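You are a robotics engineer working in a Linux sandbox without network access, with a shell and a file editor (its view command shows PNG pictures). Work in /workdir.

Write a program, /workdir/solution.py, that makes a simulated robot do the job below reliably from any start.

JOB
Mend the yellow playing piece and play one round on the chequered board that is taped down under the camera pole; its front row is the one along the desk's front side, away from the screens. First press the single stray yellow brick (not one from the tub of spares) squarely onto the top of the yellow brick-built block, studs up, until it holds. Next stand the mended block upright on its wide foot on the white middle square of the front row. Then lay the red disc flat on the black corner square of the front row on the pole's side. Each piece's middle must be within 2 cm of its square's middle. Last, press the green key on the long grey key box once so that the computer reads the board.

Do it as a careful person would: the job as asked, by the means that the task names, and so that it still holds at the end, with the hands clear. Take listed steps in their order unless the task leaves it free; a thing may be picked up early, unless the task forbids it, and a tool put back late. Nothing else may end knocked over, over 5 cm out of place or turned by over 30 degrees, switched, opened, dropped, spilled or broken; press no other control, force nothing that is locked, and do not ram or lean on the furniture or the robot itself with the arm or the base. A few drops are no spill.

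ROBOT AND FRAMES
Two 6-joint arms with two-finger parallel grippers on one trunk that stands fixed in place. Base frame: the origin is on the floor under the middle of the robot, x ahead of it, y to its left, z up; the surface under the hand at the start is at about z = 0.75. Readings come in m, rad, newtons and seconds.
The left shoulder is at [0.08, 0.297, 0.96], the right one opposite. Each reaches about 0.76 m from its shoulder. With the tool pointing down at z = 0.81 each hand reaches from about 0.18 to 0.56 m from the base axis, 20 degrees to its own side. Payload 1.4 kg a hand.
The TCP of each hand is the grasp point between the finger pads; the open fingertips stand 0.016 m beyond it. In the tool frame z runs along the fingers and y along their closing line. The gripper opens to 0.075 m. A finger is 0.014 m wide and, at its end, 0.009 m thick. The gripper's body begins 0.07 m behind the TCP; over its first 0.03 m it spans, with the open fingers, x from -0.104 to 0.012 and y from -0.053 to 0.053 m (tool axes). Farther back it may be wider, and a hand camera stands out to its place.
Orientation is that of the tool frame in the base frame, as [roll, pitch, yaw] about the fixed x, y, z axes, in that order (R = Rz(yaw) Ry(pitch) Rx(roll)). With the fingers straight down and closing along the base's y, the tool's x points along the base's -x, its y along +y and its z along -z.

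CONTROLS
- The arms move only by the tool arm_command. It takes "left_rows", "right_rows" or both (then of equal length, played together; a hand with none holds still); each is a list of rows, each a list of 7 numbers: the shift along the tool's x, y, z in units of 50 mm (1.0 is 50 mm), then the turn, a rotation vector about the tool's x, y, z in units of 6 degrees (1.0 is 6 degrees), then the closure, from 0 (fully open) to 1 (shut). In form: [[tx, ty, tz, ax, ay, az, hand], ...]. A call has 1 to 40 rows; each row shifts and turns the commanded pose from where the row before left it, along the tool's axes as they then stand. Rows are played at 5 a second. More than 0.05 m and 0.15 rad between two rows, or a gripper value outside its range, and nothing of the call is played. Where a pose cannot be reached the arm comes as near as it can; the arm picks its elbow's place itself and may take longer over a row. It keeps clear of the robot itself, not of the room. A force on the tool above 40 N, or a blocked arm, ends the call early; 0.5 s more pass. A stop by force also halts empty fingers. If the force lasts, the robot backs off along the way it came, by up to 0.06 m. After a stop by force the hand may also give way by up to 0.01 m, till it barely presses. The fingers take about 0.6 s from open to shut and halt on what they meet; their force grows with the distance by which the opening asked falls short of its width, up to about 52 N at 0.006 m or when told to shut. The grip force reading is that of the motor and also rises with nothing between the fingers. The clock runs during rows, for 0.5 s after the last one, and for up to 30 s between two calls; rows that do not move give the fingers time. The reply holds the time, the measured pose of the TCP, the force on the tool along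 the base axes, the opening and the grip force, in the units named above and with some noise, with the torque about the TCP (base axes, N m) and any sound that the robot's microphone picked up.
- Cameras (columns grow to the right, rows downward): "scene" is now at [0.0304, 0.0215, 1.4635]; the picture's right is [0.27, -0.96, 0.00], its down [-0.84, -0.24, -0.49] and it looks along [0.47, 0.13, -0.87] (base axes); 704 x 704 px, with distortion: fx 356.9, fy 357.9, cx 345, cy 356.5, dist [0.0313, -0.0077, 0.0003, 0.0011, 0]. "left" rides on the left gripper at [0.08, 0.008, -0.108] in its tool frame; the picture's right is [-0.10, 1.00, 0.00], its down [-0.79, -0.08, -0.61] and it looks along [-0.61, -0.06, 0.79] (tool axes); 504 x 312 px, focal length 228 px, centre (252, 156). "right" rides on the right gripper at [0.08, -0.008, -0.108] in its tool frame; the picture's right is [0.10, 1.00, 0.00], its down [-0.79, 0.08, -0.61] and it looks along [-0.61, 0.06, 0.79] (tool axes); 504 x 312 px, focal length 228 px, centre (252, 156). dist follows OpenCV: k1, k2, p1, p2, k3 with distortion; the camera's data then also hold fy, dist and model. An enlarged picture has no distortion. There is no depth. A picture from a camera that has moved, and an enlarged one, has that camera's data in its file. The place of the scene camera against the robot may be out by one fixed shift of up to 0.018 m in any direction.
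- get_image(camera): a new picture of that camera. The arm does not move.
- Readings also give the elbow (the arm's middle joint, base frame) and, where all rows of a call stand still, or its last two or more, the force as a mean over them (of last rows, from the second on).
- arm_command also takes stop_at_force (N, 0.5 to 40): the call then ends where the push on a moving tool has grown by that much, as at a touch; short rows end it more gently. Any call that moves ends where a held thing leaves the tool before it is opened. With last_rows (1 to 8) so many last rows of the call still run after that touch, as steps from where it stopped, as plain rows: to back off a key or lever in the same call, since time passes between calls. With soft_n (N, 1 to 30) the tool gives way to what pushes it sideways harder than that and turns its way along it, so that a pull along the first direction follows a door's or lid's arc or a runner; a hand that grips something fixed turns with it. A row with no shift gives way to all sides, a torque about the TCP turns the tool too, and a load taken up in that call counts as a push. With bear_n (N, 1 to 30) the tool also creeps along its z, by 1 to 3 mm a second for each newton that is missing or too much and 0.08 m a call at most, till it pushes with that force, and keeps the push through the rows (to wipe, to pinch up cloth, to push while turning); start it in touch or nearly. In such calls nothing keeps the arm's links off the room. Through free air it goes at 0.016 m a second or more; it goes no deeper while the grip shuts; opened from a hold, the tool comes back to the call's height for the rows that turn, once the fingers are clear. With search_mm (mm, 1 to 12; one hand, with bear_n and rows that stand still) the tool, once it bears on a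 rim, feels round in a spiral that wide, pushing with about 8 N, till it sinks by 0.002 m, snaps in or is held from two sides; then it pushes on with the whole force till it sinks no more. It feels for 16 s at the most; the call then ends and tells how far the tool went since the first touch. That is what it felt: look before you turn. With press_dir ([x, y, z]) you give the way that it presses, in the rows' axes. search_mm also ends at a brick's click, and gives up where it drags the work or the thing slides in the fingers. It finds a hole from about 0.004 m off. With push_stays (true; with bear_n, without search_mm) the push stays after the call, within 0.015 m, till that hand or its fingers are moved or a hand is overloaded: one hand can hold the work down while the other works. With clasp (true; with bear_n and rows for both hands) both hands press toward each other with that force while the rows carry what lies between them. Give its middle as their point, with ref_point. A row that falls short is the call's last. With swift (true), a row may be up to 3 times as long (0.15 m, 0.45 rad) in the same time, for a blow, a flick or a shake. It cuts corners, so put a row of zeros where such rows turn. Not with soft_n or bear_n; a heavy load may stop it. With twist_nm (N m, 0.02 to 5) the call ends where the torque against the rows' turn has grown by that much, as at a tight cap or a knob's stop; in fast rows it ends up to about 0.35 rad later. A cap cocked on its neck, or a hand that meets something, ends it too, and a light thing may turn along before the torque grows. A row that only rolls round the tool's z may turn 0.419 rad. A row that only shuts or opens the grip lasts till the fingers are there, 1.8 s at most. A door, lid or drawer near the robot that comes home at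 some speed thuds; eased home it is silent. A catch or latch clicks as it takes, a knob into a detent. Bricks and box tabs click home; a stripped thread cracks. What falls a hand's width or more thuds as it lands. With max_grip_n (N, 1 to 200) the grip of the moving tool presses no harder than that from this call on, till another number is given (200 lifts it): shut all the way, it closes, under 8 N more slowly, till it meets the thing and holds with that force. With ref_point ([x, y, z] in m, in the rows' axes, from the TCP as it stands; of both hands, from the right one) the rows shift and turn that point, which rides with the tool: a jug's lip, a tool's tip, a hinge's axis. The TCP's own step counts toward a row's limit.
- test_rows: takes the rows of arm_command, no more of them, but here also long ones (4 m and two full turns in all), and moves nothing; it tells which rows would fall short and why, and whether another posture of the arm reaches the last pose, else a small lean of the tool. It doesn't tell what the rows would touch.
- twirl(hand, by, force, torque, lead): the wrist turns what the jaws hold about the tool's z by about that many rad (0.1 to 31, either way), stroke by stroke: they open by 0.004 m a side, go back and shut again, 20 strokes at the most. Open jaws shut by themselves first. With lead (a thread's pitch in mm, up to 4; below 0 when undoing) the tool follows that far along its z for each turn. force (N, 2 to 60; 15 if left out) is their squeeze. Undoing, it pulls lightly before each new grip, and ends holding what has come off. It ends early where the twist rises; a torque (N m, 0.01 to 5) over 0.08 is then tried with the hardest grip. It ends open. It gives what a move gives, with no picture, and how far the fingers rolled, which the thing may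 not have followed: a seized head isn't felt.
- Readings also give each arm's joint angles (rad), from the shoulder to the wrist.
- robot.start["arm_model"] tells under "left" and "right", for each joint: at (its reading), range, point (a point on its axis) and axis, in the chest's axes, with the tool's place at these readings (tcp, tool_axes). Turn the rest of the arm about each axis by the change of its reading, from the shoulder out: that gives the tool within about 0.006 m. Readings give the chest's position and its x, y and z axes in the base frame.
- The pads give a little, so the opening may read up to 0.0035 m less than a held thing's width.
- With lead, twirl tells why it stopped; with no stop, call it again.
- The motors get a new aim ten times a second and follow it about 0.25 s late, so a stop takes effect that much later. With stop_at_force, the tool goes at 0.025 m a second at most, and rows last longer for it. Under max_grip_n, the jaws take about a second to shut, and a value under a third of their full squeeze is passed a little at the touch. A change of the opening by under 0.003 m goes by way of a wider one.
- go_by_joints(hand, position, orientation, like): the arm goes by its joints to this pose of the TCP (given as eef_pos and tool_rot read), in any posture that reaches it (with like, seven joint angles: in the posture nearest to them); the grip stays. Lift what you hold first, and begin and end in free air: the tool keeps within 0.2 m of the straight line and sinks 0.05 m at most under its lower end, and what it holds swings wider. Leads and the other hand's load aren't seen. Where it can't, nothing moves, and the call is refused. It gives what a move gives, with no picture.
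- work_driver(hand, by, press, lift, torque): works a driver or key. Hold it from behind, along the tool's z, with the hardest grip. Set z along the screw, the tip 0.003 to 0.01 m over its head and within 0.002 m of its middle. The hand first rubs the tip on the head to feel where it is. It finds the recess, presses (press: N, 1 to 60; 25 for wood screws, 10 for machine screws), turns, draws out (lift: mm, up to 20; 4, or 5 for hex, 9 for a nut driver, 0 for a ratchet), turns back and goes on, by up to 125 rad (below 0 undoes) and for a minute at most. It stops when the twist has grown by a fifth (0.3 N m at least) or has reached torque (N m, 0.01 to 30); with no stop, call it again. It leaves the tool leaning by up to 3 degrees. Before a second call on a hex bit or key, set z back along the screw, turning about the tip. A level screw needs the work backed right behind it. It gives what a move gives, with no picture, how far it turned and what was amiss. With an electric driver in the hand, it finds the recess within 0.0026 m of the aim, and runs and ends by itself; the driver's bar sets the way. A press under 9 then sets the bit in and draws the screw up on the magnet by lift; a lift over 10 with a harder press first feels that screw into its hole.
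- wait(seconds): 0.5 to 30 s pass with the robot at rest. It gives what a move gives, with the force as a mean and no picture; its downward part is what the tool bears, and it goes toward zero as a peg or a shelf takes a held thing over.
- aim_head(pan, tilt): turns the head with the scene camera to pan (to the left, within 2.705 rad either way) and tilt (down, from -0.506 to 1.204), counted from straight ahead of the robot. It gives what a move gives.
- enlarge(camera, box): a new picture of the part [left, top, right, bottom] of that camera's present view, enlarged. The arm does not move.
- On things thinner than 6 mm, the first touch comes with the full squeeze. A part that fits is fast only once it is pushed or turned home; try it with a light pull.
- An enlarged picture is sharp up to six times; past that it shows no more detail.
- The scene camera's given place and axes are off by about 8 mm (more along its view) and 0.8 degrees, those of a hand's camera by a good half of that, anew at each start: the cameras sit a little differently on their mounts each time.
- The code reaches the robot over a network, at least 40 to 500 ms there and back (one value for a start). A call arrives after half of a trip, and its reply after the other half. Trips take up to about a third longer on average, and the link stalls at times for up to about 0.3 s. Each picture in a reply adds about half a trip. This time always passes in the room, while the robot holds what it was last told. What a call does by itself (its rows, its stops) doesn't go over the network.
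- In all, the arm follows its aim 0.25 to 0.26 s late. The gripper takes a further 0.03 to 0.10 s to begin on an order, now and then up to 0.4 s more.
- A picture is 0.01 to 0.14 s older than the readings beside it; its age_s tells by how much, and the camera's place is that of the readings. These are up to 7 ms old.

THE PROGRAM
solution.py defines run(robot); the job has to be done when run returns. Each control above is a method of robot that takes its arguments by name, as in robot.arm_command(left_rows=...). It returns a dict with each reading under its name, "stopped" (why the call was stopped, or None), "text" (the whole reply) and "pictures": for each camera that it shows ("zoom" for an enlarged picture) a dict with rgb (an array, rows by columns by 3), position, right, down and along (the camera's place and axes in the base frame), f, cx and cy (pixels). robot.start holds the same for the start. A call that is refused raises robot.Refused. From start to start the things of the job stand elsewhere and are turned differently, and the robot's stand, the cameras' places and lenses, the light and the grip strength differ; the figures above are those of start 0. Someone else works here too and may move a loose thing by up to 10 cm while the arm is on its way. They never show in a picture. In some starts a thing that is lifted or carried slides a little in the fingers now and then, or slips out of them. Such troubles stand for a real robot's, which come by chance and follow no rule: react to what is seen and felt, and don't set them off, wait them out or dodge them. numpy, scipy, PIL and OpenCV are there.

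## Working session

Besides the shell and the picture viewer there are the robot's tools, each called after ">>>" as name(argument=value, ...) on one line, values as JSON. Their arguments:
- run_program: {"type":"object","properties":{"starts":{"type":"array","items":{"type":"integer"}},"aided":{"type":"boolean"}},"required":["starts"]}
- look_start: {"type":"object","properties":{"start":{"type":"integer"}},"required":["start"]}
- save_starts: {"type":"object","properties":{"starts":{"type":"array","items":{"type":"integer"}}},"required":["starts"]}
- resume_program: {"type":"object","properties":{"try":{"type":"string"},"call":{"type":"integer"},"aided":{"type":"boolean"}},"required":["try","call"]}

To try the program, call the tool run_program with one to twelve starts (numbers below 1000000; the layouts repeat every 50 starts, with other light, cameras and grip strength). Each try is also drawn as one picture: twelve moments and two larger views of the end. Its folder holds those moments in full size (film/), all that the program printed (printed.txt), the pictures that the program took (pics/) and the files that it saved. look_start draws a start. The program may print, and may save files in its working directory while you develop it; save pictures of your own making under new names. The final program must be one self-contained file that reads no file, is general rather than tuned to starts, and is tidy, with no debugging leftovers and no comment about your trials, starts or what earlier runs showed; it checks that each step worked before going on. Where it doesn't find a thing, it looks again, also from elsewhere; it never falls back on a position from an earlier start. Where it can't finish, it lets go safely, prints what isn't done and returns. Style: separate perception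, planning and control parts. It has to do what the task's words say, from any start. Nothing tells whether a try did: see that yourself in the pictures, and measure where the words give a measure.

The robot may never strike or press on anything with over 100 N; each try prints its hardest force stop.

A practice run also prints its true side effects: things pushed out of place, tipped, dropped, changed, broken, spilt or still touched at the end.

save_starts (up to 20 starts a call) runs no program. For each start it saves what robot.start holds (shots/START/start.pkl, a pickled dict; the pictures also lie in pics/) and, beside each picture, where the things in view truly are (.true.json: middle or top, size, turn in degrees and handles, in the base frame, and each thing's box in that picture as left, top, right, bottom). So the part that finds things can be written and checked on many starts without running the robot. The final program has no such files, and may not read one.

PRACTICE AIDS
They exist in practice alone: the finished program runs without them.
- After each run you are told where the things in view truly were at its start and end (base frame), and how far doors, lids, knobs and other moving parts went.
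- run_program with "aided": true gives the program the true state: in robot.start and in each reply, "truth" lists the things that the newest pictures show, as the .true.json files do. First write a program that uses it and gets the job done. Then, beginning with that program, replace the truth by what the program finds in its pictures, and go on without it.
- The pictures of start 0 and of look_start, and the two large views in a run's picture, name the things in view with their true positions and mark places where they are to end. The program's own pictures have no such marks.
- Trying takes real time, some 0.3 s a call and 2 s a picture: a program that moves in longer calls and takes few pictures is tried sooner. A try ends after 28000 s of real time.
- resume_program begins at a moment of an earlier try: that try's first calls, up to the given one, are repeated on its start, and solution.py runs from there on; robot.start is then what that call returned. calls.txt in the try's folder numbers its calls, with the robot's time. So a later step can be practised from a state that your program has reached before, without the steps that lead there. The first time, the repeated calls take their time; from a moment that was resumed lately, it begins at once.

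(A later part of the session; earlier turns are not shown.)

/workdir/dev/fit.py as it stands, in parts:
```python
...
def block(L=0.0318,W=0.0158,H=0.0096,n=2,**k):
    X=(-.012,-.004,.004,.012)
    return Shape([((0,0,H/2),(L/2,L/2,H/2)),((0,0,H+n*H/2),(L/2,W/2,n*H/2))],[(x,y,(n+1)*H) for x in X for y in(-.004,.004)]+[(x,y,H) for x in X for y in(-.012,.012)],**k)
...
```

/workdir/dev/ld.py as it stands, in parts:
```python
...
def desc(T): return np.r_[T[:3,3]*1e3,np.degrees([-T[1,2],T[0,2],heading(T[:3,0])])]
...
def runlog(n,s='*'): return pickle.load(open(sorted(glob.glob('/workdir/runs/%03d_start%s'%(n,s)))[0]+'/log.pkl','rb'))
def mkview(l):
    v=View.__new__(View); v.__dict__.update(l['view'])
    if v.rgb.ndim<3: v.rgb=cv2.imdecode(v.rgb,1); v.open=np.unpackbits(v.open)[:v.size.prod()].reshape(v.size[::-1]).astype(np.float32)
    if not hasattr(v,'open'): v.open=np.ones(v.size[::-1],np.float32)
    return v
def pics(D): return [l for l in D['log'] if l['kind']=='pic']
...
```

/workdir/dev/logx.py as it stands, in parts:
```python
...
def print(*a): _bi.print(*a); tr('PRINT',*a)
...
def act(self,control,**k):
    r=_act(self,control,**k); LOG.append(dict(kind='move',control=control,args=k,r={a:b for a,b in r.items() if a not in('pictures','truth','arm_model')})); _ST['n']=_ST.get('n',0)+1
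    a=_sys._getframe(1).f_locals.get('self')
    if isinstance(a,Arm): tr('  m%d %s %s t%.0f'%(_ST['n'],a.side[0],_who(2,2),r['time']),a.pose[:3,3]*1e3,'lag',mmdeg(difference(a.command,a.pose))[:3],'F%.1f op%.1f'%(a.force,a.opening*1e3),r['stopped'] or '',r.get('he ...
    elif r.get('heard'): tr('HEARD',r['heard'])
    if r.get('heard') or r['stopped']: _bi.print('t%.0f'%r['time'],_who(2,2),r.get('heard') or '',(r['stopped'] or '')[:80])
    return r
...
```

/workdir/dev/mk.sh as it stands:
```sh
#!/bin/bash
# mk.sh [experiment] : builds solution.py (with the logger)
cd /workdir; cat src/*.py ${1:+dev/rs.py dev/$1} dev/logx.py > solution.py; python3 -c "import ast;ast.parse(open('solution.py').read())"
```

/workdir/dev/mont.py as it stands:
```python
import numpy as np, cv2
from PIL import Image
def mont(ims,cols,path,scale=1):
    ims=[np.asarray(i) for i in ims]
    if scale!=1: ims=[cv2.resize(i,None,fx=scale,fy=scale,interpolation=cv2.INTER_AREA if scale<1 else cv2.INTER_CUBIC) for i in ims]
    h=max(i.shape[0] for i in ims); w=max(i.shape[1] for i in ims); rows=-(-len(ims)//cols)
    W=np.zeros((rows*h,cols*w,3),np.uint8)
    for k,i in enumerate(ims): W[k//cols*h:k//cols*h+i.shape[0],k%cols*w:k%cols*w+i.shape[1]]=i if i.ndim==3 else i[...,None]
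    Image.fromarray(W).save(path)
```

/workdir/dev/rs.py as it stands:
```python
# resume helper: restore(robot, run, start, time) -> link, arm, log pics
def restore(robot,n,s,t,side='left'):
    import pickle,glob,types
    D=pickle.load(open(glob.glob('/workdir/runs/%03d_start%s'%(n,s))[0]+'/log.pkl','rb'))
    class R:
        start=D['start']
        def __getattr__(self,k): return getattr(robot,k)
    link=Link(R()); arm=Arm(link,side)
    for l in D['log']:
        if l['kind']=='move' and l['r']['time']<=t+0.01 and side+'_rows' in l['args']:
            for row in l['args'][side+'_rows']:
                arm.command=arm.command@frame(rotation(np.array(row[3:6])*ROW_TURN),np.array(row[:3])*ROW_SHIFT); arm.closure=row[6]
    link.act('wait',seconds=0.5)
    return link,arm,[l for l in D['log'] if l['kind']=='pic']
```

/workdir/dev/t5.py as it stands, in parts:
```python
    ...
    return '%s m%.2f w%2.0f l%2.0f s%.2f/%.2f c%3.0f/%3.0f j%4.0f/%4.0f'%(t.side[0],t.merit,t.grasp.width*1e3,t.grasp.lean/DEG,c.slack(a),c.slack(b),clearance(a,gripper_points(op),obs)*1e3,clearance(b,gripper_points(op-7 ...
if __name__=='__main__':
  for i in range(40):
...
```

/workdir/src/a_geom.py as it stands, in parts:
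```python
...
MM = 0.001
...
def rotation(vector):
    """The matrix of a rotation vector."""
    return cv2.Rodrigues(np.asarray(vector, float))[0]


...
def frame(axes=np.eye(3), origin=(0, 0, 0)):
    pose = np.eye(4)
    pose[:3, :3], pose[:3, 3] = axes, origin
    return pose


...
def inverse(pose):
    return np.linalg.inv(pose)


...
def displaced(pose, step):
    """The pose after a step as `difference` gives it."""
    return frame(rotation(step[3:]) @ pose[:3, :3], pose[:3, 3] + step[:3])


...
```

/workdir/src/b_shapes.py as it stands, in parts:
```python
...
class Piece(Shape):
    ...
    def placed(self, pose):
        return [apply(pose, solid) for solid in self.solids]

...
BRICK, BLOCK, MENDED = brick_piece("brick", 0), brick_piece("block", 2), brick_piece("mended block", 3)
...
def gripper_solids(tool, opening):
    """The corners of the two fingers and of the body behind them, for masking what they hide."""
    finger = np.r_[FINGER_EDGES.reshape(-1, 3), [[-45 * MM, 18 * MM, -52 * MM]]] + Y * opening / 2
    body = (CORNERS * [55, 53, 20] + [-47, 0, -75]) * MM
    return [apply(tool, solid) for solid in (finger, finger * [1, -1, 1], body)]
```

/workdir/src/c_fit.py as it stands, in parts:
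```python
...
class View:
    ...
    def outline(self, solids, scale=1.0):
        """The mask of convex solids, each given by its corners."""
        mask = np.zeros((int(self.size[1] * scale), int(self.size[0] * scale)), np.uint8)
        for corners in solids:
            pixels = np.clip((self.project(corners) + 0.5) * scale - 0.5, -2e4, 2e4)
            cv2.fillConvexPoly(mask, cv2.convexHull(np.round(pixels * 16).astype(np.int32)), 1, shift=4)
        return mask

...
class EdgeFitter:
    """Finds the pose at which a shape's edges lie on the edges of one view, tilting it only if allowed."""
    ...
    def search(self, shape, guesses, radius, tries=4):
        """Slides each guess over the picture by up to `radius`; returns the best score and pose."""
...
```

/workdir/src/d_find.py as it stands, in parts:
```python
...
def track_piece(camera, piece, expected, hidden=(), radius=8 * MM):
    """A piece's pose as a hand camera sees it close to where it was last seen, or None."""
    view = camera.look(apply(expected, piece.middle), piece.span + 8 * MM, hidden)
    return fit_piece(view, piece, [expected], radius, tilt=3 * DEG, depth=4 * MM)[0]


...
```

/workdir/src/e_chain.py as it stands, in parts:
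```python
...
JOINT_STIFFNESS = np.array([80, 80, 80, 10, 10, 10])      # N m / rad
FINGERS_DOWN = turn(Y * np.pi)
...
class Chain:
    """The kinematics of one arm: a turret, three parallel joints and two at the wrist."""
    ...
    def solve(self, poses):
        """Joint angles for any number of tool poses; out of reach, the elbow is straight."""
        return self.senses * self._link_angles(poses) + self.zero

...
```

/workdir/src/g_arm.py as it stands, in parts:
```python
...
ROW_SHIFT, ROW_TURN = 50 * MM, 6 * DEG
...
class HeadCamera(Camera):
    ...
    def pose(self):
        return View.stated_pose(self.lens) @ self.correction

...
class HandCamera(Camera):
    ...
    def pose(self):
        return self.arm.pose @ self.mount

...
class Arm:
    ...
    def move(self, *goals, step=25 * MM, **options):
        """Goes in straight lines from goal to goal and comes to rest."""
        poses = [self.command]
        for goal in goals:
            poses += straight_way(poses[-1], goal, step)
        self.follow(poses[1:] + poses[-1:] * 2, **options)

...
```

View /workdir/dev/m1.png

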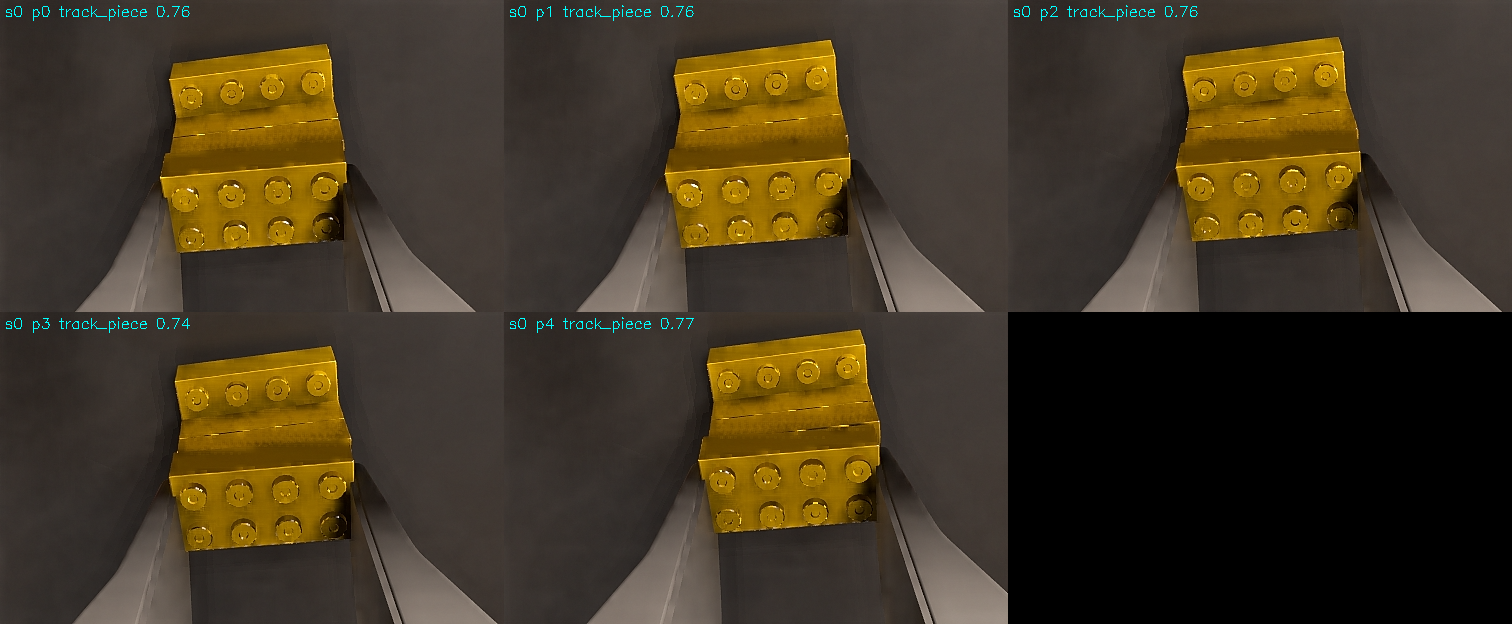

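```bash
cd /workdir; cat > dev/t13.py <<'E'
exec(open('/workdir/dev/ld.py').read())
D=runlog(16,0); P=pics(D); hold=inverse(P[33]['tool'])@P[33]['fits'][-1][1]
Q=pics(runlog(19,0))
for l in [P[35]]+Q:
    blk=l['fits'][0][1]
    v2=mkview(l); v2.open=1-cv2.dilate(v2.outline(gripper_solids(l['tool'],l['opening'])),np.ones((7,7),np.uint8)).astype(np.float32)
    s,b=EdgeFitter(v2).search(BRICK,[l['tool']@hold],3*MM)
    print('%.2f'%s,'rel(fit)',desc(inverse(blk)@b),'hold',desc(FINGERS_DOWN@inverse(l['tool'])@b), (inverse(l['tool'])@v2.pose)[:3,3]*1e3)
E
python3 dev/t13.py; grep -l -i "snap\|pop" runs/0*/printed.txt; for r in 012 013 014; do echo == $r; cut -c1-170 runs/${r}_*/printed.txt | tail -22; done
```

```text
0.73 rel(fit) [-0.1  0.1 29.5  1.3  0.8 -1.5] hold [ -2.1   0.  -19.3  -0.5  -2.1  88.7] [  73.     3.8 -101.6]
0.72 rel(fit) [-0.8 -0.1 27.1  1.   0.4 -2.2] hold [ -1.1  -0.  -19.9  -0.2  -2.6  89.7] [  73.     3.8 -101.6]
0.70 rel(fit) [-0.7  0.3 27.6  1.6  0.3 -2.1] hold [ -1.6   0.1 -19.3  -0.   -2.1  89.8] [  73.     3.8 -101.6]
0.73 rel(fit) [-0.7  0.  26.7  2.  -0.5 -2. ] hold [ -1.3  -0.  -19.6  -0.3  -2.5  89.6] [  73.     3.8 -101.6]
0.73 rel(fit) [-0.6  0.1 26.7  2.3 -1.3 -1.7] hold [ -1.5   0.1 -19.4   0.   -2.   89.8] [  73.     3.8 -101.6]
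0.74 rel(fit) [-1.4 -0.6 26.4  1.8 -0.2 -2.1] hold [ -1.3  -0.1 -19.6  -0.7  -2.4  89.2] [  73.     3.8 -101.6]
runs/009_start0/printed.txt
runs/010_start0/printed.txt
runs/011_start0/printed.txt
runs/011_start1/printed.txt
runs/011_start25/printed.txt
runs/012_start0/printed.txt
runs/012_start25/printed.txt
runs/013_start0/printed.txt
runs/016_start0/printed.txt
runs/019_start0/printed.txt
== 012
down t 90.5 [283.2  67.4 799.6] lag [-2.1  1.7 -7.7  0.9  0.4  0.2] F [-0.05, 0.9, 4.73] op 0.0145 None []
down 0.71 [283.4  68.1 752.6   0.5   0.2  26.3]
  rel [ 0.6 -0.4 28.7 -0.2  0.8 -1. ]
  F [-1.4  2.4  6.2] [0.07, -0.02, -0.04] [ 0.2  0.  -1.8  0.2  0.  -0. ] 
  F [0.5 0.5 9.6] [0.09, -0.03, -0.01] [ 0.5  0.  -2.3  0.2 -0.1 -0. ] 
  F [ 0.   1.  11.6] [0.03, 0.0, -0.06] [ 0.3 -0.2 -2.7  0.3 -0.1  0.1] 
  F [-1.3  1.5 13.4] [0.07, -0.06, 0.0] [ 0.7 -0.1 -2.9  0.4  0.   0.1] 
  F [ 1.2 -0.5 16.9] [0.1, -0.03, -0.02] [ 0.9  0.1 -3.5  0.4  0.   0.2] 
  F [-0.4  0.7 19.3] [0.04, -0.07, -0.01] [ 1.  -0.1 -3.8  0.4  0.   0.3] 
  F [-0.4  0.6 21.2] [0.12, 0.17, -0.06] [ 1.2  0.3 -4.2  0.5  0.1  0.4] 
  F [-1.4  1.5 23.7] [0.06, -0.05, -0.04] [ 1.4 -0.5 -4.6  0.6  0.2  0.4] 
  F [-0.5  0.6 27.1] [0.15, -0.07, 0.01] [ 1.2 -0.2 -5.2  0.8  0.3  0.4] 
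  F [-0.1 -0.2 28.5] [0.15, -0.04, 0.0] [-0.3  0.8 -7.4  0.9  0.5  0.5] 
  F [ 0.7 -0.2 30.7] [0.06, -0.06, 0.01] [-0.9  0.7 -9.9  1.1  0.7  0.4] 
held 0.68 [284.   69.4 770.1   2.1   0.6  25.1]
snap 0.73 [280.4  72.3 745.8   2.3   0.2  26.6]
  rel [ 2.3 -3.3 24.4 -0.   0.4 -1.5] inhand [  2.6  -0.1 -19.5   0.4  -1.8   0.3]
unload t 109.8 [285.   64.6 798.1] lag [-3.9  4.5 -6.2  1.3  0.6 -0.2] F [2.0, -0.7, 3.7] op 0.0145 None []
up t 112.0 [282.2  66.3 819.8] lag [ 2.8 -1.7  3.3 -0.4 -0.8  0. ] F [-1.2, 1.2, -1.1] op 0.0145 None []
held 0.72 [283.2  66.7 801.4  -0.3   1.6  24.5]
up 0.72 [282.   66.5 753.5  -0.    0.6  27.3]
  rel [ 0.7 -0.1 48.   0.2  1.1 -2.8] inhand [  1.6  -0.2 -18.3  -0.2  -0.1  -0.4]
== 013
touch t 28.2 [266.8 220.2 766.2] lag [0. 0. 0. 0. 0. 0.] F [0.4, 1.1, 0.1] op 0.0342 stopped in row 6 (left hand): the force on the tool changed by as much as was asked; 
raised t 32.1 [266.6 220.5 769.6] lag [ 0.9 -0.1 -1.2  0.1 -0.1 -0. ] F [-0.1, 0.7, 2.2] op 0.0342 None []
shut t 33.2 [266.4 220.5 769.4] lag [ 1.1 -0.1 -1.   0.1 -0.1 -0. ] F [0.38, 0.57, 2.23] op 0.0143 None []
held 0.76 [262.4 221.6 792.5  -2.8  -0.7 -89.3]
inhand [  0.7  -0.2 -21.5  -1.1  -0.5  -0.3]
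block 0.74 [292.4 101.8 749.   -3.4  -0.5 -50.3]
miss [-2.4  4.1 -6.4  1.5  0.7  0. ]
hover 0.75 [293.  101.  748.7  -3.6  -1.1 -50.1]
  rel [ 5.1 -0.8 47.3 -0.7 -1.  -0.2]
=== attempt 13
hover 0.75 [292.7 101.9 748.4  -3.6  -1.2 -50.1]
  rel [ 1.  -0.1 32.7 -0.2 -0.2  0. ]
down t 50.5 [291.1 104.6 798.5] lag [-0.  -0.8 -5.8  0.   0.3  0.2] F [-0.14, 1.18, 4.46] op 0.0143 None []
down 0.75 [292.5 101.8 748.   -3.1  -0.7 -50.1]
  rel [ 0.1 -0.2 29.1  0.1 -0.5 -0.2]
6.7 ; 8.8 ; 11.0 ; 12.7 ; 
held 0.73 [291.8 103.2 773.4  -3.5  -1.  -50. ]
snap 0.74 [292.3 102.1 746.8  -3.8  -1.2 -50. ]
  rel [ 0.5 -0.4 26.6 -0.   0.4  0. ] inhand [  1.   -0.3 -21.9  -1.5  -0.8  -0.3]
up t 60.5 [287.3 109.7 810.5] lag [ 4.3 -4.4  6.8 -0.9 -0.9 -0.1] F [-0.4, -0.2, -2.8] op 0.0143 None []
up 0.75 [287.7 108.2 761.   -2.2  -0.4 -49.7]
HOLDS 0.028025783501928664
== 014
  File "<frozen runpy>", line 203, in _run_module_as_main
  File "<frozen runpy>", line 88, in _run_code
  File "solution.py", line 557, in run
    try: _run(robot)
         ~~~~^^^^^^^
  File "solution.py", line 528, in run
    scene(L); scene(L,apply(Bd,[0.06,0,0]),0.45); scene(L,apply(Bd,[0.02,-0.37,0]),0.3); scene(L,apply(Bd,[0.2,0.6,0]),0.4)
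                                                                                         ~~~~~^^^^^^^^^^^^^^^^^^^^^^^^^^^^^
  File "solution.py", line 521, in scene
    v=View(L.robot.start['pictures']['scene']); u=v.project(P); h=span*v.scale_at(P)/2; pic=L.picture('scene',np.r_[u-h,u+h])
                                                                                            ~~~~~~~~~^^^^^^^^^^^^^^^^^^^^^^^^
  File "solution.py", line 433, in picture
    return self.robot.enlarge(camera=camera, box=[float(edge) for edge in box])["pictures"]["zoom"]
           ~~~~~~~~~~~~~~~~~~^^^^^^^^^^^^^^^^^^^^^^^^^^^^^^^^^^^^^^^^^^^^^^^^^^
    return self._answer()
           ~~~~~~~~~~~~^^
Refused: -42.96647054824585 is not a number from 0 to 704
```

```bash
cd /workdir; grep -i "'snap\|snap'\|pop\|HOLDS" runs/009_start0/printed.txt runs/01[0-3]_*/printed.txt | cut -c1-230; for f in runs/011_start*/printed.txt runs/012_start0/printed.txt; do echo == $f; grep -A9 "^down 0" $f | cut -c1-120 | head -12; done
```

```text
runs/009_start0/printed.txt:bear 22 t 66.7 [292.8 103.6 791.4] lag [-1.9  1.  -2.3 -0.5 -0.1 -0.2] F [-2.44, 2.06, 22.36] op 0.0145 None [('heard', 'pop, snap')]
runs/009_start0/printed.txt:heard: pop, snap
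runs/010_start0/printed.txt:down t 158.8 [276.4 121.6 789.3] lag [  0.5  -1.4 -33.   -1.   -0.5  -0.2] F [-2.43, 2.22, 25.43] op 0.0144 None [('heard', 'pop')]
runs/011_start0/printed.txt:11.0 ; 14.3 ; 16.2 ; 19.1 ; 21.2 ; 23.7 pop; 
runs/011_start1/printed.txt:4.9 ; 6.2 ; 8.9 ; 10.7 ; 13.2 ; 15.7 ; 17.3 ; 19.4 ; 21.7 ; 23.6 ; 25.9 ; 27.7 ; 29.4 ; 30.8 ; 32.5 pop; 
runs/011_start1/printed.txt:unload t 113.4 [371.8 137.4 793.7] lag [ -4.3   6.7 -10.3   1.9   1.5  -0.4] F [-0.3, 0.8, 4.6] op 0.0146 None [('heard', 'pop')]
runs/011_start25/printed.txt:6.4 ; 9.6 ; 11.9 ; 13.4 ; 17.0 ; 18.7 ; 21.6 ; 22.8 ; 25.5 pop; 
runs/012_start0/printed.txt:  F [-1.6  0.8 24.6] [0.1, -0.04, 0.0] [-1.1  1.3 -5.6  0.9  0.5  0.1] pop
runs/012_start25/printed.txt:  F [ 0.6 -0.5 25.4] [0.17, -0.11, -0.03] [ 0.9  0.1 -4.8  0.5  0.2  0.5] pop
runs/013_start0/printed.txt:HOLDS 0.028025783501928664
== runs/011_start0/printed.txt
down 0.76 [292.6 102.2 747.4  -4.1  -1.6 -50.1]
  rel [ 0.8 -0.1 28.   0.8  0.7 -0. ] inhand [  0.    0.1 -17.4   0.9  -0.1  -0.1]
11.0 ; 14.3 ; 16.2 ; 19.1 ; 21.2 ; 23.7 pop; 
held 0.73 [292.8 102.8 772.8  -3.2  -1.2 -50.2]
snap 0.75 [293.  101.8 745.4  -3.5  -0.9 -50. ]
  rel [ 0.7 -0.2 27.5  0.5 -0.  -0.2] inhand [  0.1  -0.  -17.5   0.3  -0.3  -0.2]
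unload t 72.6 [293.2 104.  793.1] lag [-0.7 -0.1 -6.8 -0.2  0.2 -0. ] F [0.1, 0.2, 6.7] op 0.0143 None []
held 0.74 [293.6 103.2 775.7  -2.3  -1.8 -50. ]
unload 0.77 [293.9 102.1 747.7  -3.   -0.9 -50.1]
  rel [ 0.5 -0.  28.   1.1 -0.   0.1] inhand [  0.1   0.1 -17.4   1.   -0.1  -0. ]
--
down 0.74 [293.6 102.5 747.6  -3.5  -0.8 -49.9]
== runs/011_start1/printed.txt
down 0.64 [365.  156.2 751.   -0.1   0.3  25.4]
  rel [ 0.3 -0.5 29.  -0.7 -0.7  1. ] inhand [  1.5  -0.1 -16.2  -0.1  -0.5  -0.2]
4.9 ; 6.2 ; 8.9 ; 10.7 ; 13.2 ; 15.7 ; 17.3 ; 19.4 ; 21.7 ; 23.6 ; 25.9 ; 27.7 ; 29.4 ; 30.8 ; 32.5 pop; 
held 0.61 [368.4 143.1 771.7  -4.7   0.3  26. ]
snap 0.27 [362.6 149.7 749.8   1.2  -2.8  25.1]
  rel [ 3.6 -8.5 21.7 -4.   5.3  0.8] inhand [  1.1  -0.2 -15.7  -0.2  -0.3  -0.7]
unload t 113.4 [371.8 137.4 793.7] lag [ -4.3   6.7 -10.3   1.9   1.5  -0.4] F [-0.3, 0.8, 4.6] op 0.0146 None [('heard'
held 0.63 [373.7 136.  777.2  -6.3  -1.6  26.2]
unload 0.27 [362.4 155.9 752.8  -1.1  -3.   25.5]
  rel [  2.7 -23.8  23.4  -4.1   3.5   0.9] inhand [  1.7  -0.3 -16.5  -0.   -0.8  -0.8]
--
down 0.36 [363.2 139.9 736.4  -6.8  -4.6  23.4]
== runs/011_start25/printed.txt
down 0.73 [283.8  69.7 752.3   0.2   0.4  24.9]
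  rel [ 2.7 -4.1 26.3 -0.8 -0.9  0.4] inhand [  4.   -0.2 -17.   -0.4  -2.4   0.3]
6.4 ; 9.6 ; 11.9 ; 13.4 ; 17.0 ; 18.7 ; 21.6 ; 22.8 ; 25.5 pop; 
held 0.68 [287.6  58.6 776.5  -2.1   0.8  25.4]
snap 0.64 [283.6  61.2 751.   -3.5  -1.6  24. ]
  rel [ 2.6 -5.8 25.2  2.3  1.6  1.6] inhand [  3.8  -0.  -16.7   0.4  -2.2   0.6]
unload t 88.6 [285.1  56.1 796.3] lag [-0.2  1.9 -6.9  0.6 -0.3 -0.1] F [-1.2, 2.4, 4.6] op 0.0145 None []
held 0.67 [287.7  56.3 779.6  -3.4   0.9  25.3]
unload 0.73 [283.3  59.7 752.4  -0.4   1.4  24.9]
  rel [ 1.8 -4.8 27.3 -2.9  0.8  0.3] inhand [  3.6  -0.2 -16.5  -0.3  -2.1   0.3]
--
down 0.72 [281.6  60.  752.5   0.4  -0.   25.1]
== runs/012_start0/printed.txt
down 0.77 [292.1 103.1 747.8  -3.1  -0.8 -50.1]
  rel [ 0.2 -0.1 29.2  0.2 -0.6  0.1]
  F [-0.1  1.3  6.7] [-0.02, 0.02, -0.04] [-0.4  0.1 -2.1  0.2  0.1  0. ] 
  F [0.9 0.  9.2] [0.0, 0.04, -0.05] [-0.4  0.2 -2.5  0.2  0.1  0. ] 
  F [ 0.1  0.1 10.4] [0.03, 0.03, 0.0] [-0.3  0.7 -2.8  0.2  0.1  0.1] 
  F [ 0.2  0.1 13.5] [0.02, 0.06, 0.0] [-0.7  0.6 -3.3  0.4  0.   0. ] 
  F [-0.2 -0.  15.6] [0.08, 0.05, -0.01] [-0.8  0.7 -3.7  0.4  0.2  0.1] 
  F [-1.1  1.6 17.6] [0.06, 0.04, -0.08] [-1.2  0.5 -4.2  0.6  0.3  0. ] 
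  F [-1.7  1.1 20. ] [0.04, 0.03, 0.0] [-1.1  1.  -4.6  0.8  0.4  0.1] 
  F [-0.1  0.5 23.1] [0.05, -0.01, -0.02] [-1.4  1.1 -5.1  0.8  0.5  0. ] 
--
down 0.75 [291.8 104.7 748.2  -3.   -1.  -50. ]
```

```bash
cd /workdir; cat > dev/x6.py <<'E'
def run(robot):
    link,arm,P=restore(robot,16,0,107.7); arm.free_force=2.2
    hold=inverse(P[33]['tool'])@P[33]['fits'][-1][1]; block=P[35]['fits'][0][1]
    def step(n):
        J=arm.jacobian; arm.move(displaced(arm.command,J@(J.T@np.r_[-Z*n,0,0,0]/JOINT_STIFFNESS)),step=3*MM); return link.readings.get('heard','')
    o=[]
    for k in range(16):
        h=step(1.0); f=arm.force; r=link.act('wait',seconds=3); o.append('%.1f/%.1f z%.1f %s %s'%(f,r['left_wrist_force'][2],arm.pose[2,3]*1e3,h,r.get('heard','')))
        if h or r.get('heard'): break
    else:
      for k in range(14):
        h=step(-1.0); f=arm.force; r=link.act('wait',seconds=2); o.append('%.1f/%.1f z%.1f %s %s'%(f,r['left_wrist_force'][2],arm.pose[2,3]*1e3,h,r.get('heard','')))
        if h or r.get('heard'): break
    print('; '.join(o))
E
dev/mk.sh x6.py
```

```text
(no output)
```

>>> resume_program(try="runs/016_start0", call=82)

```text
start 0: the program ran to its end; ended at 237 s after 61 calls; force stops 0; side effects: block/cap is still touched; picture: runs/020_start0/film.png
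truly, at the start (base frame, m): middle brick middle [0.296, 0.117, 0.774], turned 129.0 degrees; block middle [0.302, 0.122, 0.755], turned 129.0 degrees; front centre square top [0.479, 0.163, 0.753], turned -90.0 degrees; disc middle [0.254, 0.031, 0.753], turned -83.0 degrees; front right square top [0.479, 0.105, 0.753], turned -90.0 degrees; read key middle [0.499, -0.144, 0.782], slid to -0.0 (shut 0.0, open 0.002); top brick middle [0.27, 0.23, 0.755], turned -90.0 degrees; lower brick middle [0.296, 0.117, 0.764], turned 129.0 degrees; foot brick middle [0.29, 0.112, 0.755], turned 129.0 degrees; hint key middle [0.499, -0.178, 0.781], slid to -0.0 (shut 0.0, open 0.002); new key middle [0.499, -0.212, 0.781], slid to -0.0 (shut 0.0, open 0.002); key box middle [0.495, -0.22, 0.765], turned -90.0 degrees; save key middle [0.499, -0.246, 0.781], slid to -0.0 (shut 0.0, open 0.002); level dial middle [0.497, -0.29, 0.788], turned to 0.0 degrees (shut 0.0, open 70.0); white wire middle [0.5, 0.5, 0.754]; camera shutter middle [0.523, 0.141, 1.225], slid to 0.022 (shut 0.0, open 0.022)
truly, at the end (base frame, m): middle brick middle [0.279, 0.113, 0.774], turned 131.0 degrees; disc middle [0.254, 0.031, 0.753], turned -83.0 degrees; front right square top [0.479, 0.105, 0.753], turned -90.0 degrees; read key middle [0.499, -0.144, 0.782], slid to -0.0 (shut 0.0, open 0.002); top brick middle [0.286, 0.113, 0.782], turned -51.0 degrees; lower brick middle [0.279, 0.113, 0.764], turned 131.0 degrees; foot brick middle [0.273, 0.108, 0.755], turned 131.0 degrees; level dial middle [0.497, -0.29, 0.788], turned to 0.0 degrees (shut 0.0, open 70.0); save key middle [0.499, -0.246, 0.781], slid to -0.0 (shut 0.0, open 0.002); new key middle [0.499, -0.212, 0.781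], slid to -0.0 (shut 0.0, open 0.002); piece tray middle [0.525, -0.435, 0.761], turned -90.0 degrees; key box middle [0.495, -0.22, 0.765], turned -90.0 degrees; hint key middle [0.499, -0.178, 0.781], slid to -0.0 (shut 0.0, open 0.002); kitchen scale middle [0.52, -0.62, 0.759], turned -90.0 degrees
truly, parts that move: read key slides from 0 (shut) to 2 (open) mm: -0 at the start, -0 to -0 on the way, -0 at the end; hint key slides from 0 (shut) to 2 (open) mm: -0 at the start, -0 to -0 on the way, -0 at the end; new key slides from 0 (shut) to 2 (open) mm: -0 at the start, -0 to -0 on the way, -0 at the end; save key slides from 0 (shut) to 2 (open) mm: -0 at the start, -0 to -0 on the way, -0 at the end; level dial turns from 0 (shut) to 70 (open) degrees: 0 at the start, 0 to 0 on the way, 0 at the end; camera shutter slides from 0 (shut) to 22 (open) mm: 22 at the start, 22 to 22 on the way, 22 at the end
5.3/5.1 z797.2  ; 6.6/6.4 z796.9  ; 6.8/5.0 z796.8  ; 7.9/8.4 z796.6  ; 8.6/8.2 z796.5  ; 10.0/9.5 z796.2  ; 10.8/10.8 z796.1  ; 11.3/11.0 z796.0  ; 12.3/12.8 z795.7  ; 12.8/12.7 z795.8  ; 14.1/13.7 z795.5  ; 15.3/15.6 z795.4  ; 15.6/16.8 z795.1  ; 16.7/16.9 z794.9  ; 17.7/16.5 z794.6  ; 18.9/19.8 z794.3  ; 18.3/17.3 z794.5  ; 17.1/17.8 z794.7  ; 16.0/15.8 z795.0  ; 15.1/15.5 z795.1  ; 14.3/15.1 z795.2  ; 12.7/12.3 z795.4  ; 12.6/12.9 z795.5  ; 11.4/11.5 z795.7  ; 10.4/11.2 z796.0  ; 9.7/9.7 z796.2  ; 8.8/9.1 z796.4  ; 7.7/7.8 z796.2  ; 6.6/6.5 z796.5  ; 5.1/5.8 z797.2
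```

```bash
cd /workdir; grep -h inhand runs/012_start0/printed.txt | head -3; cat > dev/x6.py <<'E'
def run(robot):
    link,arm,P=restore(robot,16,0,107.7); arm.free_force=2.2
    hold=inverse(P[33]['tool'])@P[33]['fits'][-1][1]; block=P[35]['fits'][0][1]
    def look():
        b=track_piece(arm.camera,BLOCK,block,BRICK.placed(arm.pose@hold)); print('rel',desc(inverse(b)@arm.pose@hold),'block',desc(b),'tool',arm.pose[:3,3]*1e3)
    look()
    d=arm.command[:3,:3].T@-block[:3,2]
    r=link.act('arm_command',left_rows=[[0,0,0,0,0,0,1]]*2,bear_n=10,search_mm=3,press_dir=d.tolist()); print([ (k,v) for k,v in r.items() if k not in('text','pictures') and not k.startswith(('right','chest','head'))])
    look()
E
dev/mk.sh x6.py
```

```text
inhand [  0.2  -0.2 -21.9  -1.   -0.4  -0.4]
  rel [ 0.4 -0.4 25.9  0.3  1.   0.1] inhand [  0.6  -0.3 -22.5  -1.3  -0.8  -0.3]
  rel [-3.5 -1.1 47.   1.1  2.1  0.1] inhand [  0.6  -0.1 -22.5  -0.4  -0.3  -0.2]
```

>>> resume_program(try="runs/016_start0", call=82)

```text
start 0: the program ran to its end; ended at 119 s after 4 calls; force stops 0; side effects: block/cap is still touched; picture: runs/021_start0/film.png
truly, at the start (base frame, m): middle brick middle [0.296, 0.117, 0.774], turned 129.0 degrees; block middle [0.302, 0.122, 0.755], turned 129.0 degrees; front centre square top [0.479, 0.163, 0.753], turned -90.0 degrees; disc middle [0.254, 0.031, 0.753], turned -83.0 degrees; front right square top [0.479, 0.105, 0.753], turned -90.0 degrees; read key middle [0.499, -0.144, 0.782], slid to -0.0 (shut 0.0, open 0.002); top brick middle [0.27, 0.23, 0.755], turned -90.0 degrees; lower brick middle [0.296, 0.117, 0.764], turned 129.0 degrees; foot brick middle [0.29, 0.112, 0.755], turned 129.0 degrees; hint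 key middle [0.499, -0.178, 0.781], slid to -0.0 (shut 0.0, open 0.002); new key middle [0.499, -0.212, 0.781], slid to -0.0 (shut 0.0, open 0.002); key box middle [0.495, -0.22, 0.765], turned -90.0 degrees; save key middle [0.499, -0.246, 0.781], slid to -0.0 (shut 0.0, open 0.002); level dial middle [0.497, -0.29, 0.788], turned to 0.0 degrees (shut 0.0, open 70.0); white wire middle [0.5, 0.5, 0.754]; camera shutter middle [0.523, 0.141, 1.225], slid to 0.022 (shut 0.0, open 0.022)
truly, at the end (base frame, m): middle brick middle [0.287, 0.112, 0.774], turned 132.0 degrees; disc middle [0.254, 0.031, 0.753], turned -83.0 degrees; front right square top [0.479, 0.105, 0.753], turned -90.0 degrees; read key middle [0.499, -0.144, 0.782], slid to -0.0 (shut 0.0, open 0.002); top brick middle [0.287, 0.112, 0.784], turned -51.0 degrees; lower brick middle [0.287, 0.112, 0.764], turned 132.0 degrees; foot brick middle [0.281, 0.106, 0.755], turned 132.0 degrees; level dial middle [0.497, -0.29, 0.788], turned to 0.0 degrees (shut 0.0, open 70.0); save key middle [0.499, -0.246, 0.781], slid to -0.0 (shut 0.0, open 0.002); new key middle [0.499, -0.212, 0.781], slid to -0.0 (shut 0.0, open 0.002); piece tray middle [0.525, -0.435, 0.761], turned -90.0 degrees; key box middle [0.495, -0.22, 0.765], turned -90.0 degrees; hint key middle [0.499, -0.178, 0.781], slid to -0.0 (shut 0.0, open 0.002); kitchen scale middle [0.52, -0.62, 0.759], turned -90.0 degrees
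truly, parts that move: read key slides from 0 (shut) to 2 (open) mm: -0 at the start, -0 to -0 on the way, -0 at the end; hint key slides from 0 (shut) to 2 (open) mm: -0 at the start, -0 to -0 on the way, -0 at the end; new key slides from 0 (shut) to 2 (open) mm: -0 at the start, -0 to -0 on the way, -0 at the end; save key slides from 0 (shut) to 2 (open) mm: -0 at the start, -0 to -0 on the way, -0 at the end; level dial turns from 0 (shut) to 70 (open) degrees: 0 at the start, 0 to 0 on the way, 0 at the end; camera shutter slides from 0 (shut) to 22 (open) mm: 22 at the start, 22 to 22 on the way, 22 at the end
rel [-0.4  0.2 29.2  0.5  0.5 -3.5] block [288.1 103.7 750.2  -2.3  -1.6 132.5] tool [289.1 107.  798.9]
t119 run<run pop stopped in row 2 (left hand): it sank and bears again, or is held from two sides
[('stopped', 'stopped in row 2 (left hand): it sank and bears again, or is held from two sides; the commanded pose is now the measured one'), ('time', 119.4), ('left_eef_pos', [0.2871, 0.1042, 0.7998]), ('left_tool_rot', [-3.053, -0.087, -2.447]), ('left_wrist_force', [-0.4, 0.8, 2.4]), ('left_mean force', [-0.08, 0.44, 10.68]), ('left_moment', [0.01, 0.02, 0.01]), ('left_opening', 0.0301), ('left_gripper_force', 52.0), ('left_joint angles', [0.511, 0.36, 0.0, 2.203, 0.527, 1.459, 1.213]), ('left_elbow', [0.1564, 0.2434, 1.2064]), ("left joints allow a turn about the tool's z of", [3.491, -0.698]), ('the left tool went since the first touch', [-0.0017, -0.0026, 0.0002]), ('heard', 'pop'), ('stopped in row 2 (left hand)', 'it sank and bears again, or is held from two sides; the commanded pose is now the measured one')]
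rel [-0.4  0.6 29.4  2.2  2.1 -3.7] block [286.8 100.  751.   -2.7  -2.1 132.7] tool [287.1 104.2 799.8]
```

```bash
cd /workdir; cat > dev/t14.py <<'E'
exec(open('/workdir/dev/ld.py').read())
import matplotlib; matplotlib.use('Agg'); import matplotlib.pyplot as plt
def lags(n,s,side,tmax=1e9):
    D=runlog(n,s); S=D['start']; ch=Chain(S,side)
    P=lambda r:frame(Rotation.from_euler("xyz", r[side+"_tool_rot"]).as_matrix(), r[side+"_eef_pos"])
    c=P(S); out=[]; q0=ch.solve(c)
    for l in D['log']:
        if l['kind']=='move' and side+'_rows' in l['args'] and l['r']['time']<tmax:
            cs=[]
            for row in l['args'][side+'_rows']: c=c@frame(rotation(np.array(row[3:6])*ROW_TURN),np.array(row[:3])*ROW_SHIFT); cs.append(c)
            q=ch.solve(P(l['r'])); qc=ch.solve(np.array(cs))
            out.append((l['r']['time'],qc[-1]-q,q-q0,qc[-1]-qc[max(0,len(qc)-5)],l['r'].get(side+'_mean force',[0,0,0])[2],q)); q0=q
            if l['r']['stopped']: c=P(l['r'])
    return out
if __name__=='__main__':
    O=lags(16,0,'left',405)
    fig,ax=plt.subplots(2,3,figsize=(15,7))
    for j,a in enumerate(ax.ravel()):
        K=[o for o in O if o[4]<3.2]
        a.scatter([o[0] for o in K],[o[1][j]*1e3 for o in K],c=[np.clip(o[2][j]*1e3,-8,8) for o in K],cmap='coolwarm',s=14,edgecolors='k',linewidths=.2); a.set_title('joint %d lag mrad'%j); a.grid()
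    plt.tight_layout(); plt.savefig('dev/m1.png',dpi=80)
E
python3 dev/t14.py
```

```text
Traceback (most recent call last):
  File "/workdir/dev/t14.py", line 2, in <module>
    import matplotlib; matplotlib.use('Agg'); import matplotlib.pyplot as plt
    ^^^^^^^^^^^^^^^^^
ModuleNotFoundError: No module named 'matplotlib'
```

View /workdir/dev/m1.png

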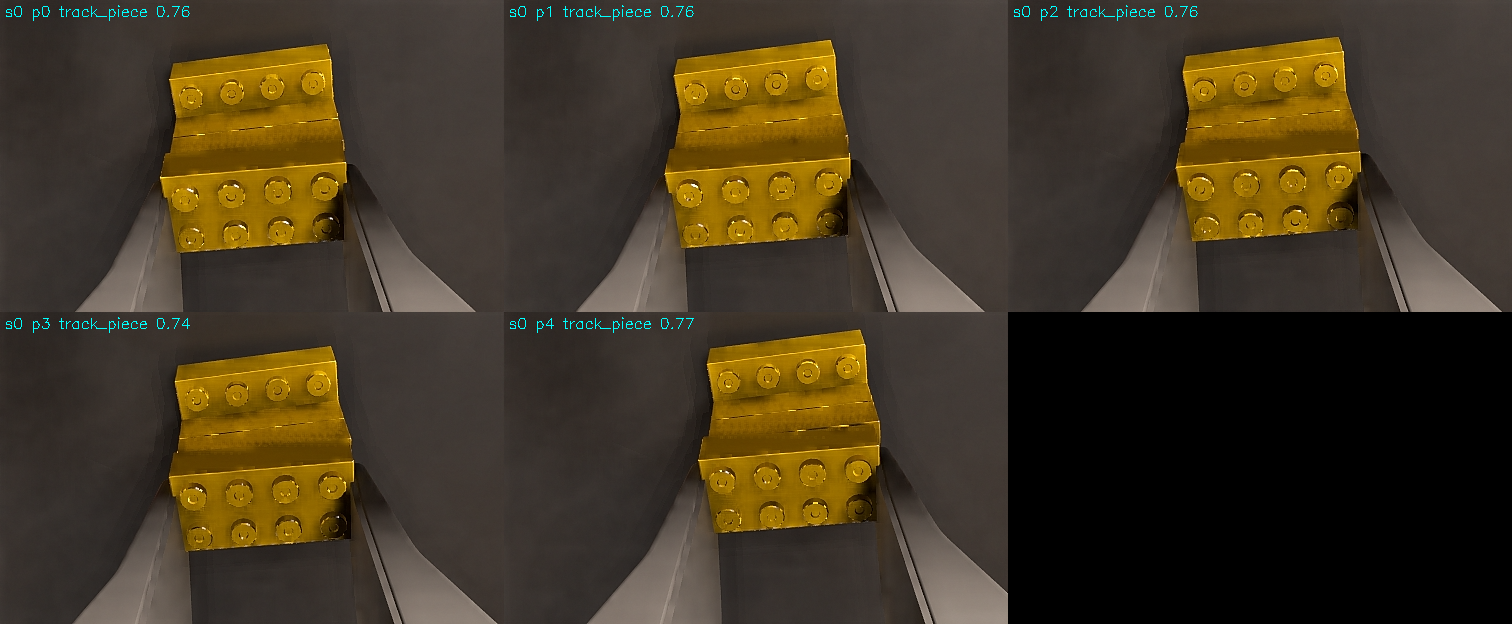

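```bash
cd /workdir; sed -i '/^import matplotlib/d; /^if __name__/,$d' dev/t14.py; cat >> dev/t14.py <<'E'
if __name__=='__main__':
    O=lags(int(sys.argv[1]),sys.argv[2],sys.argv[3],float(sys.argv[4]))
    for j in range(6):
        K=[o for o in O if o[4]<3.2]
        f=lambda L:'n%d %s'%(len(L),np.percentile(L,[10,30,50,70,90])*1e3) if L else ''
        print(j,'cmd+',f([o[1][j] for o in K if o[3][j]>1e-3 and abs(o[2][j])>1e-3]),'cmd-',f([o[1][j] for o in K if o[3][j]<-1e-3 and abs(o[2][j])>1e-3]))
    for o in O[8:36]: print('%.0f'%o[0],o[1]*1e3,o[2]*1e3)
E
python3 dev/t14.py 16 0 left 405
```

```text
0 cmd+ n44 [2.7 4.2 4.8 5.6 7.7] cmd- n9 [-0.5  0.4  1.3  2.2  3.9]
1 cmd+ n51 [ 9.  11.  12.6 13.7 17.5] cmd- n18 [-10.8  -8.9  -7.6  -6.   -3.2]
2 cmd+ n49 [-8.3 -4.6 -2.3 -0.4  1.6] cmd- n20 [-22.  -15.7 -12.9  -9.1  -6.5]
3 cmd+ n20 [ 3.2  5.2  7.1  8.5 12.1] cmd- n53 [-4.8 -1.9  0.4  2.8  5.6]
4 cmd+ n39 [0.1 2.4 3.6 4.7 6.8] cmd- n6 [-6.8 -4.8 -1.4  1.2  2.8]
5 cmd+ n41 [ 5.5  8.2  9.4 11.2 13.1] cmd- n11 [-9.8 -1.3 -0.3  1.1  1.3]
46 [  0.4 -16.6  -1.6   2.2   0.2   2.8] [  1.1 -91.5 -37.  150.6   0.8   1. ]
50 [ 5.3 11.2 -9.6  6.1  0.2  9.3] [ 174.7  126.8 -316.4  195.8  -15.8  832.3]
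53 [  5.1 -13.2   5.3  -6.9  -0.8   6.7] [ 56.9 -41.9  98.7 -92.3  -1.6  80.6]
54 [ 0.8  4.   8.2 -7.9  0.8  7.7] [ 17.3   2.4  28.2 -72.3   4.   13.6]
56 [ 2.4  8.3  1.6 -6.2  3.7  4.1] [-6.1 13.3  8.7 -2.3 -1.9  4.4]
59 [ 1.9 13.1 -0.6  1.1  3.7  7.3] [ 2.1 -0.7 -4.3 -5.5  3.1 -6.7]
61 [ 1.3 12.  -0.5 -0.2  5.1  5.6] [ 0.2  5.9 -2.2  8.5 -1.5  4.9]
64 [ 3.7 23.8 -0.  -8.7  6.5  5.9] [ -2.5  10.7   9.4 -23.8  -1.4  -0.3]
66 [  3.   22.3  12.2 -14.5  18.8   5.2] [ 0.7 11.5 -6.4  4.   1.3  0.3]
67 [  1.8  32.8  15.5 -14.2  30.4   5.8] [ 1.3 -0.   2.2 -2.8  1.8 -0.8]
69 [  2.1  41.1  21.2 -17.2  45.    4.1] [-0.2  2.6 -0.3  0.2 -1.1  1.8]
70 [  2.3  51.1  25.7 -19.   57.1   4.6] [-0.2  1.2  0.5 -1.1  1.3 -0.2]
72 [  1.5  12.3   6.2 -12.8  11.6   5.7] [ 0.6 -3.8 -2.2  3.8 -8.3 -0.9]
74 [ 0.4 -7.6 -6.6  3.4  3.4 -1.3] [ -0.4 -38.8 -17.5  67.2  -3.4   1.3]
76 [ 5.9  9.2  2.1 -3.9  6.2  1.7] [ -0.    0.1   2.2 -36.2   8.4  -4.1]
78 [ 3.  11.7  1.5 -4.1  1.6  4.5] [ 8.5 14.8  8.6 -6.9  7.3  0.6]
80 [  1.6  16.4  11.3 -20.8   1.8   4.2] [  1.3  19.6   1.  -18.4  -0.2   0.3]
82 [ 1.9 -7.1 -0.6  7.1  2.1  2.7] [-0.3 -3.5 -0.1 11.1 -0.3  1.5]
83 [-0.6 -8.  -8.5  0.6 -6.2 -4.7] [-5.1 -1.7  0.  17.  -9.3 -1.3]
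85 [ 4.2 11.   2.2 -1.8  5.4 10.4] [ -7.4 -19.6 -18.5  -4.3 -20.1 -22.3]
88 [ 4.7 12.8 -4.7  5.5  6.8  8.9] [ 4.4 17.5 17.1 -9.5 10.1 16.6]
90 [7.  9.2 1.  0.1 8.6 7.5] [ -1.9   4.7 -12.1  12.8  -0.1  -0.2]
92 [  3.6  -7.5   9.7 -10.4   1.1   9.7] [ 3.7 -0.9 20.6 -6.1  0.   5. ]
94 [ 4.8 12.8 -3.9  3.9  5.4  8.8] [ -4.7 -37.   22.2 -24.7 -11.6   3.1]
96 [ 4.1 11.2 -6.5  4.9  3.3  7.9] [  1.7  22.1 -11.1  13.4   6.    0. ]
98 [ 7.4 10.1 -2.1  3.   7.8 12.2] [-3.9 -0.7 -6.9  2.9 -6.4 -5.3]
100 [6.9 3.8 3.3 1.9 4.8 9. ] [ 4.4  0.9  4.4  0.9  7.2 10.6]
102 [ 6.8  9.8 -1.6  1.8  7.5 10.6] [ -0.5 -12.4  10.5  -0.9  -5.6  -5. ]
```

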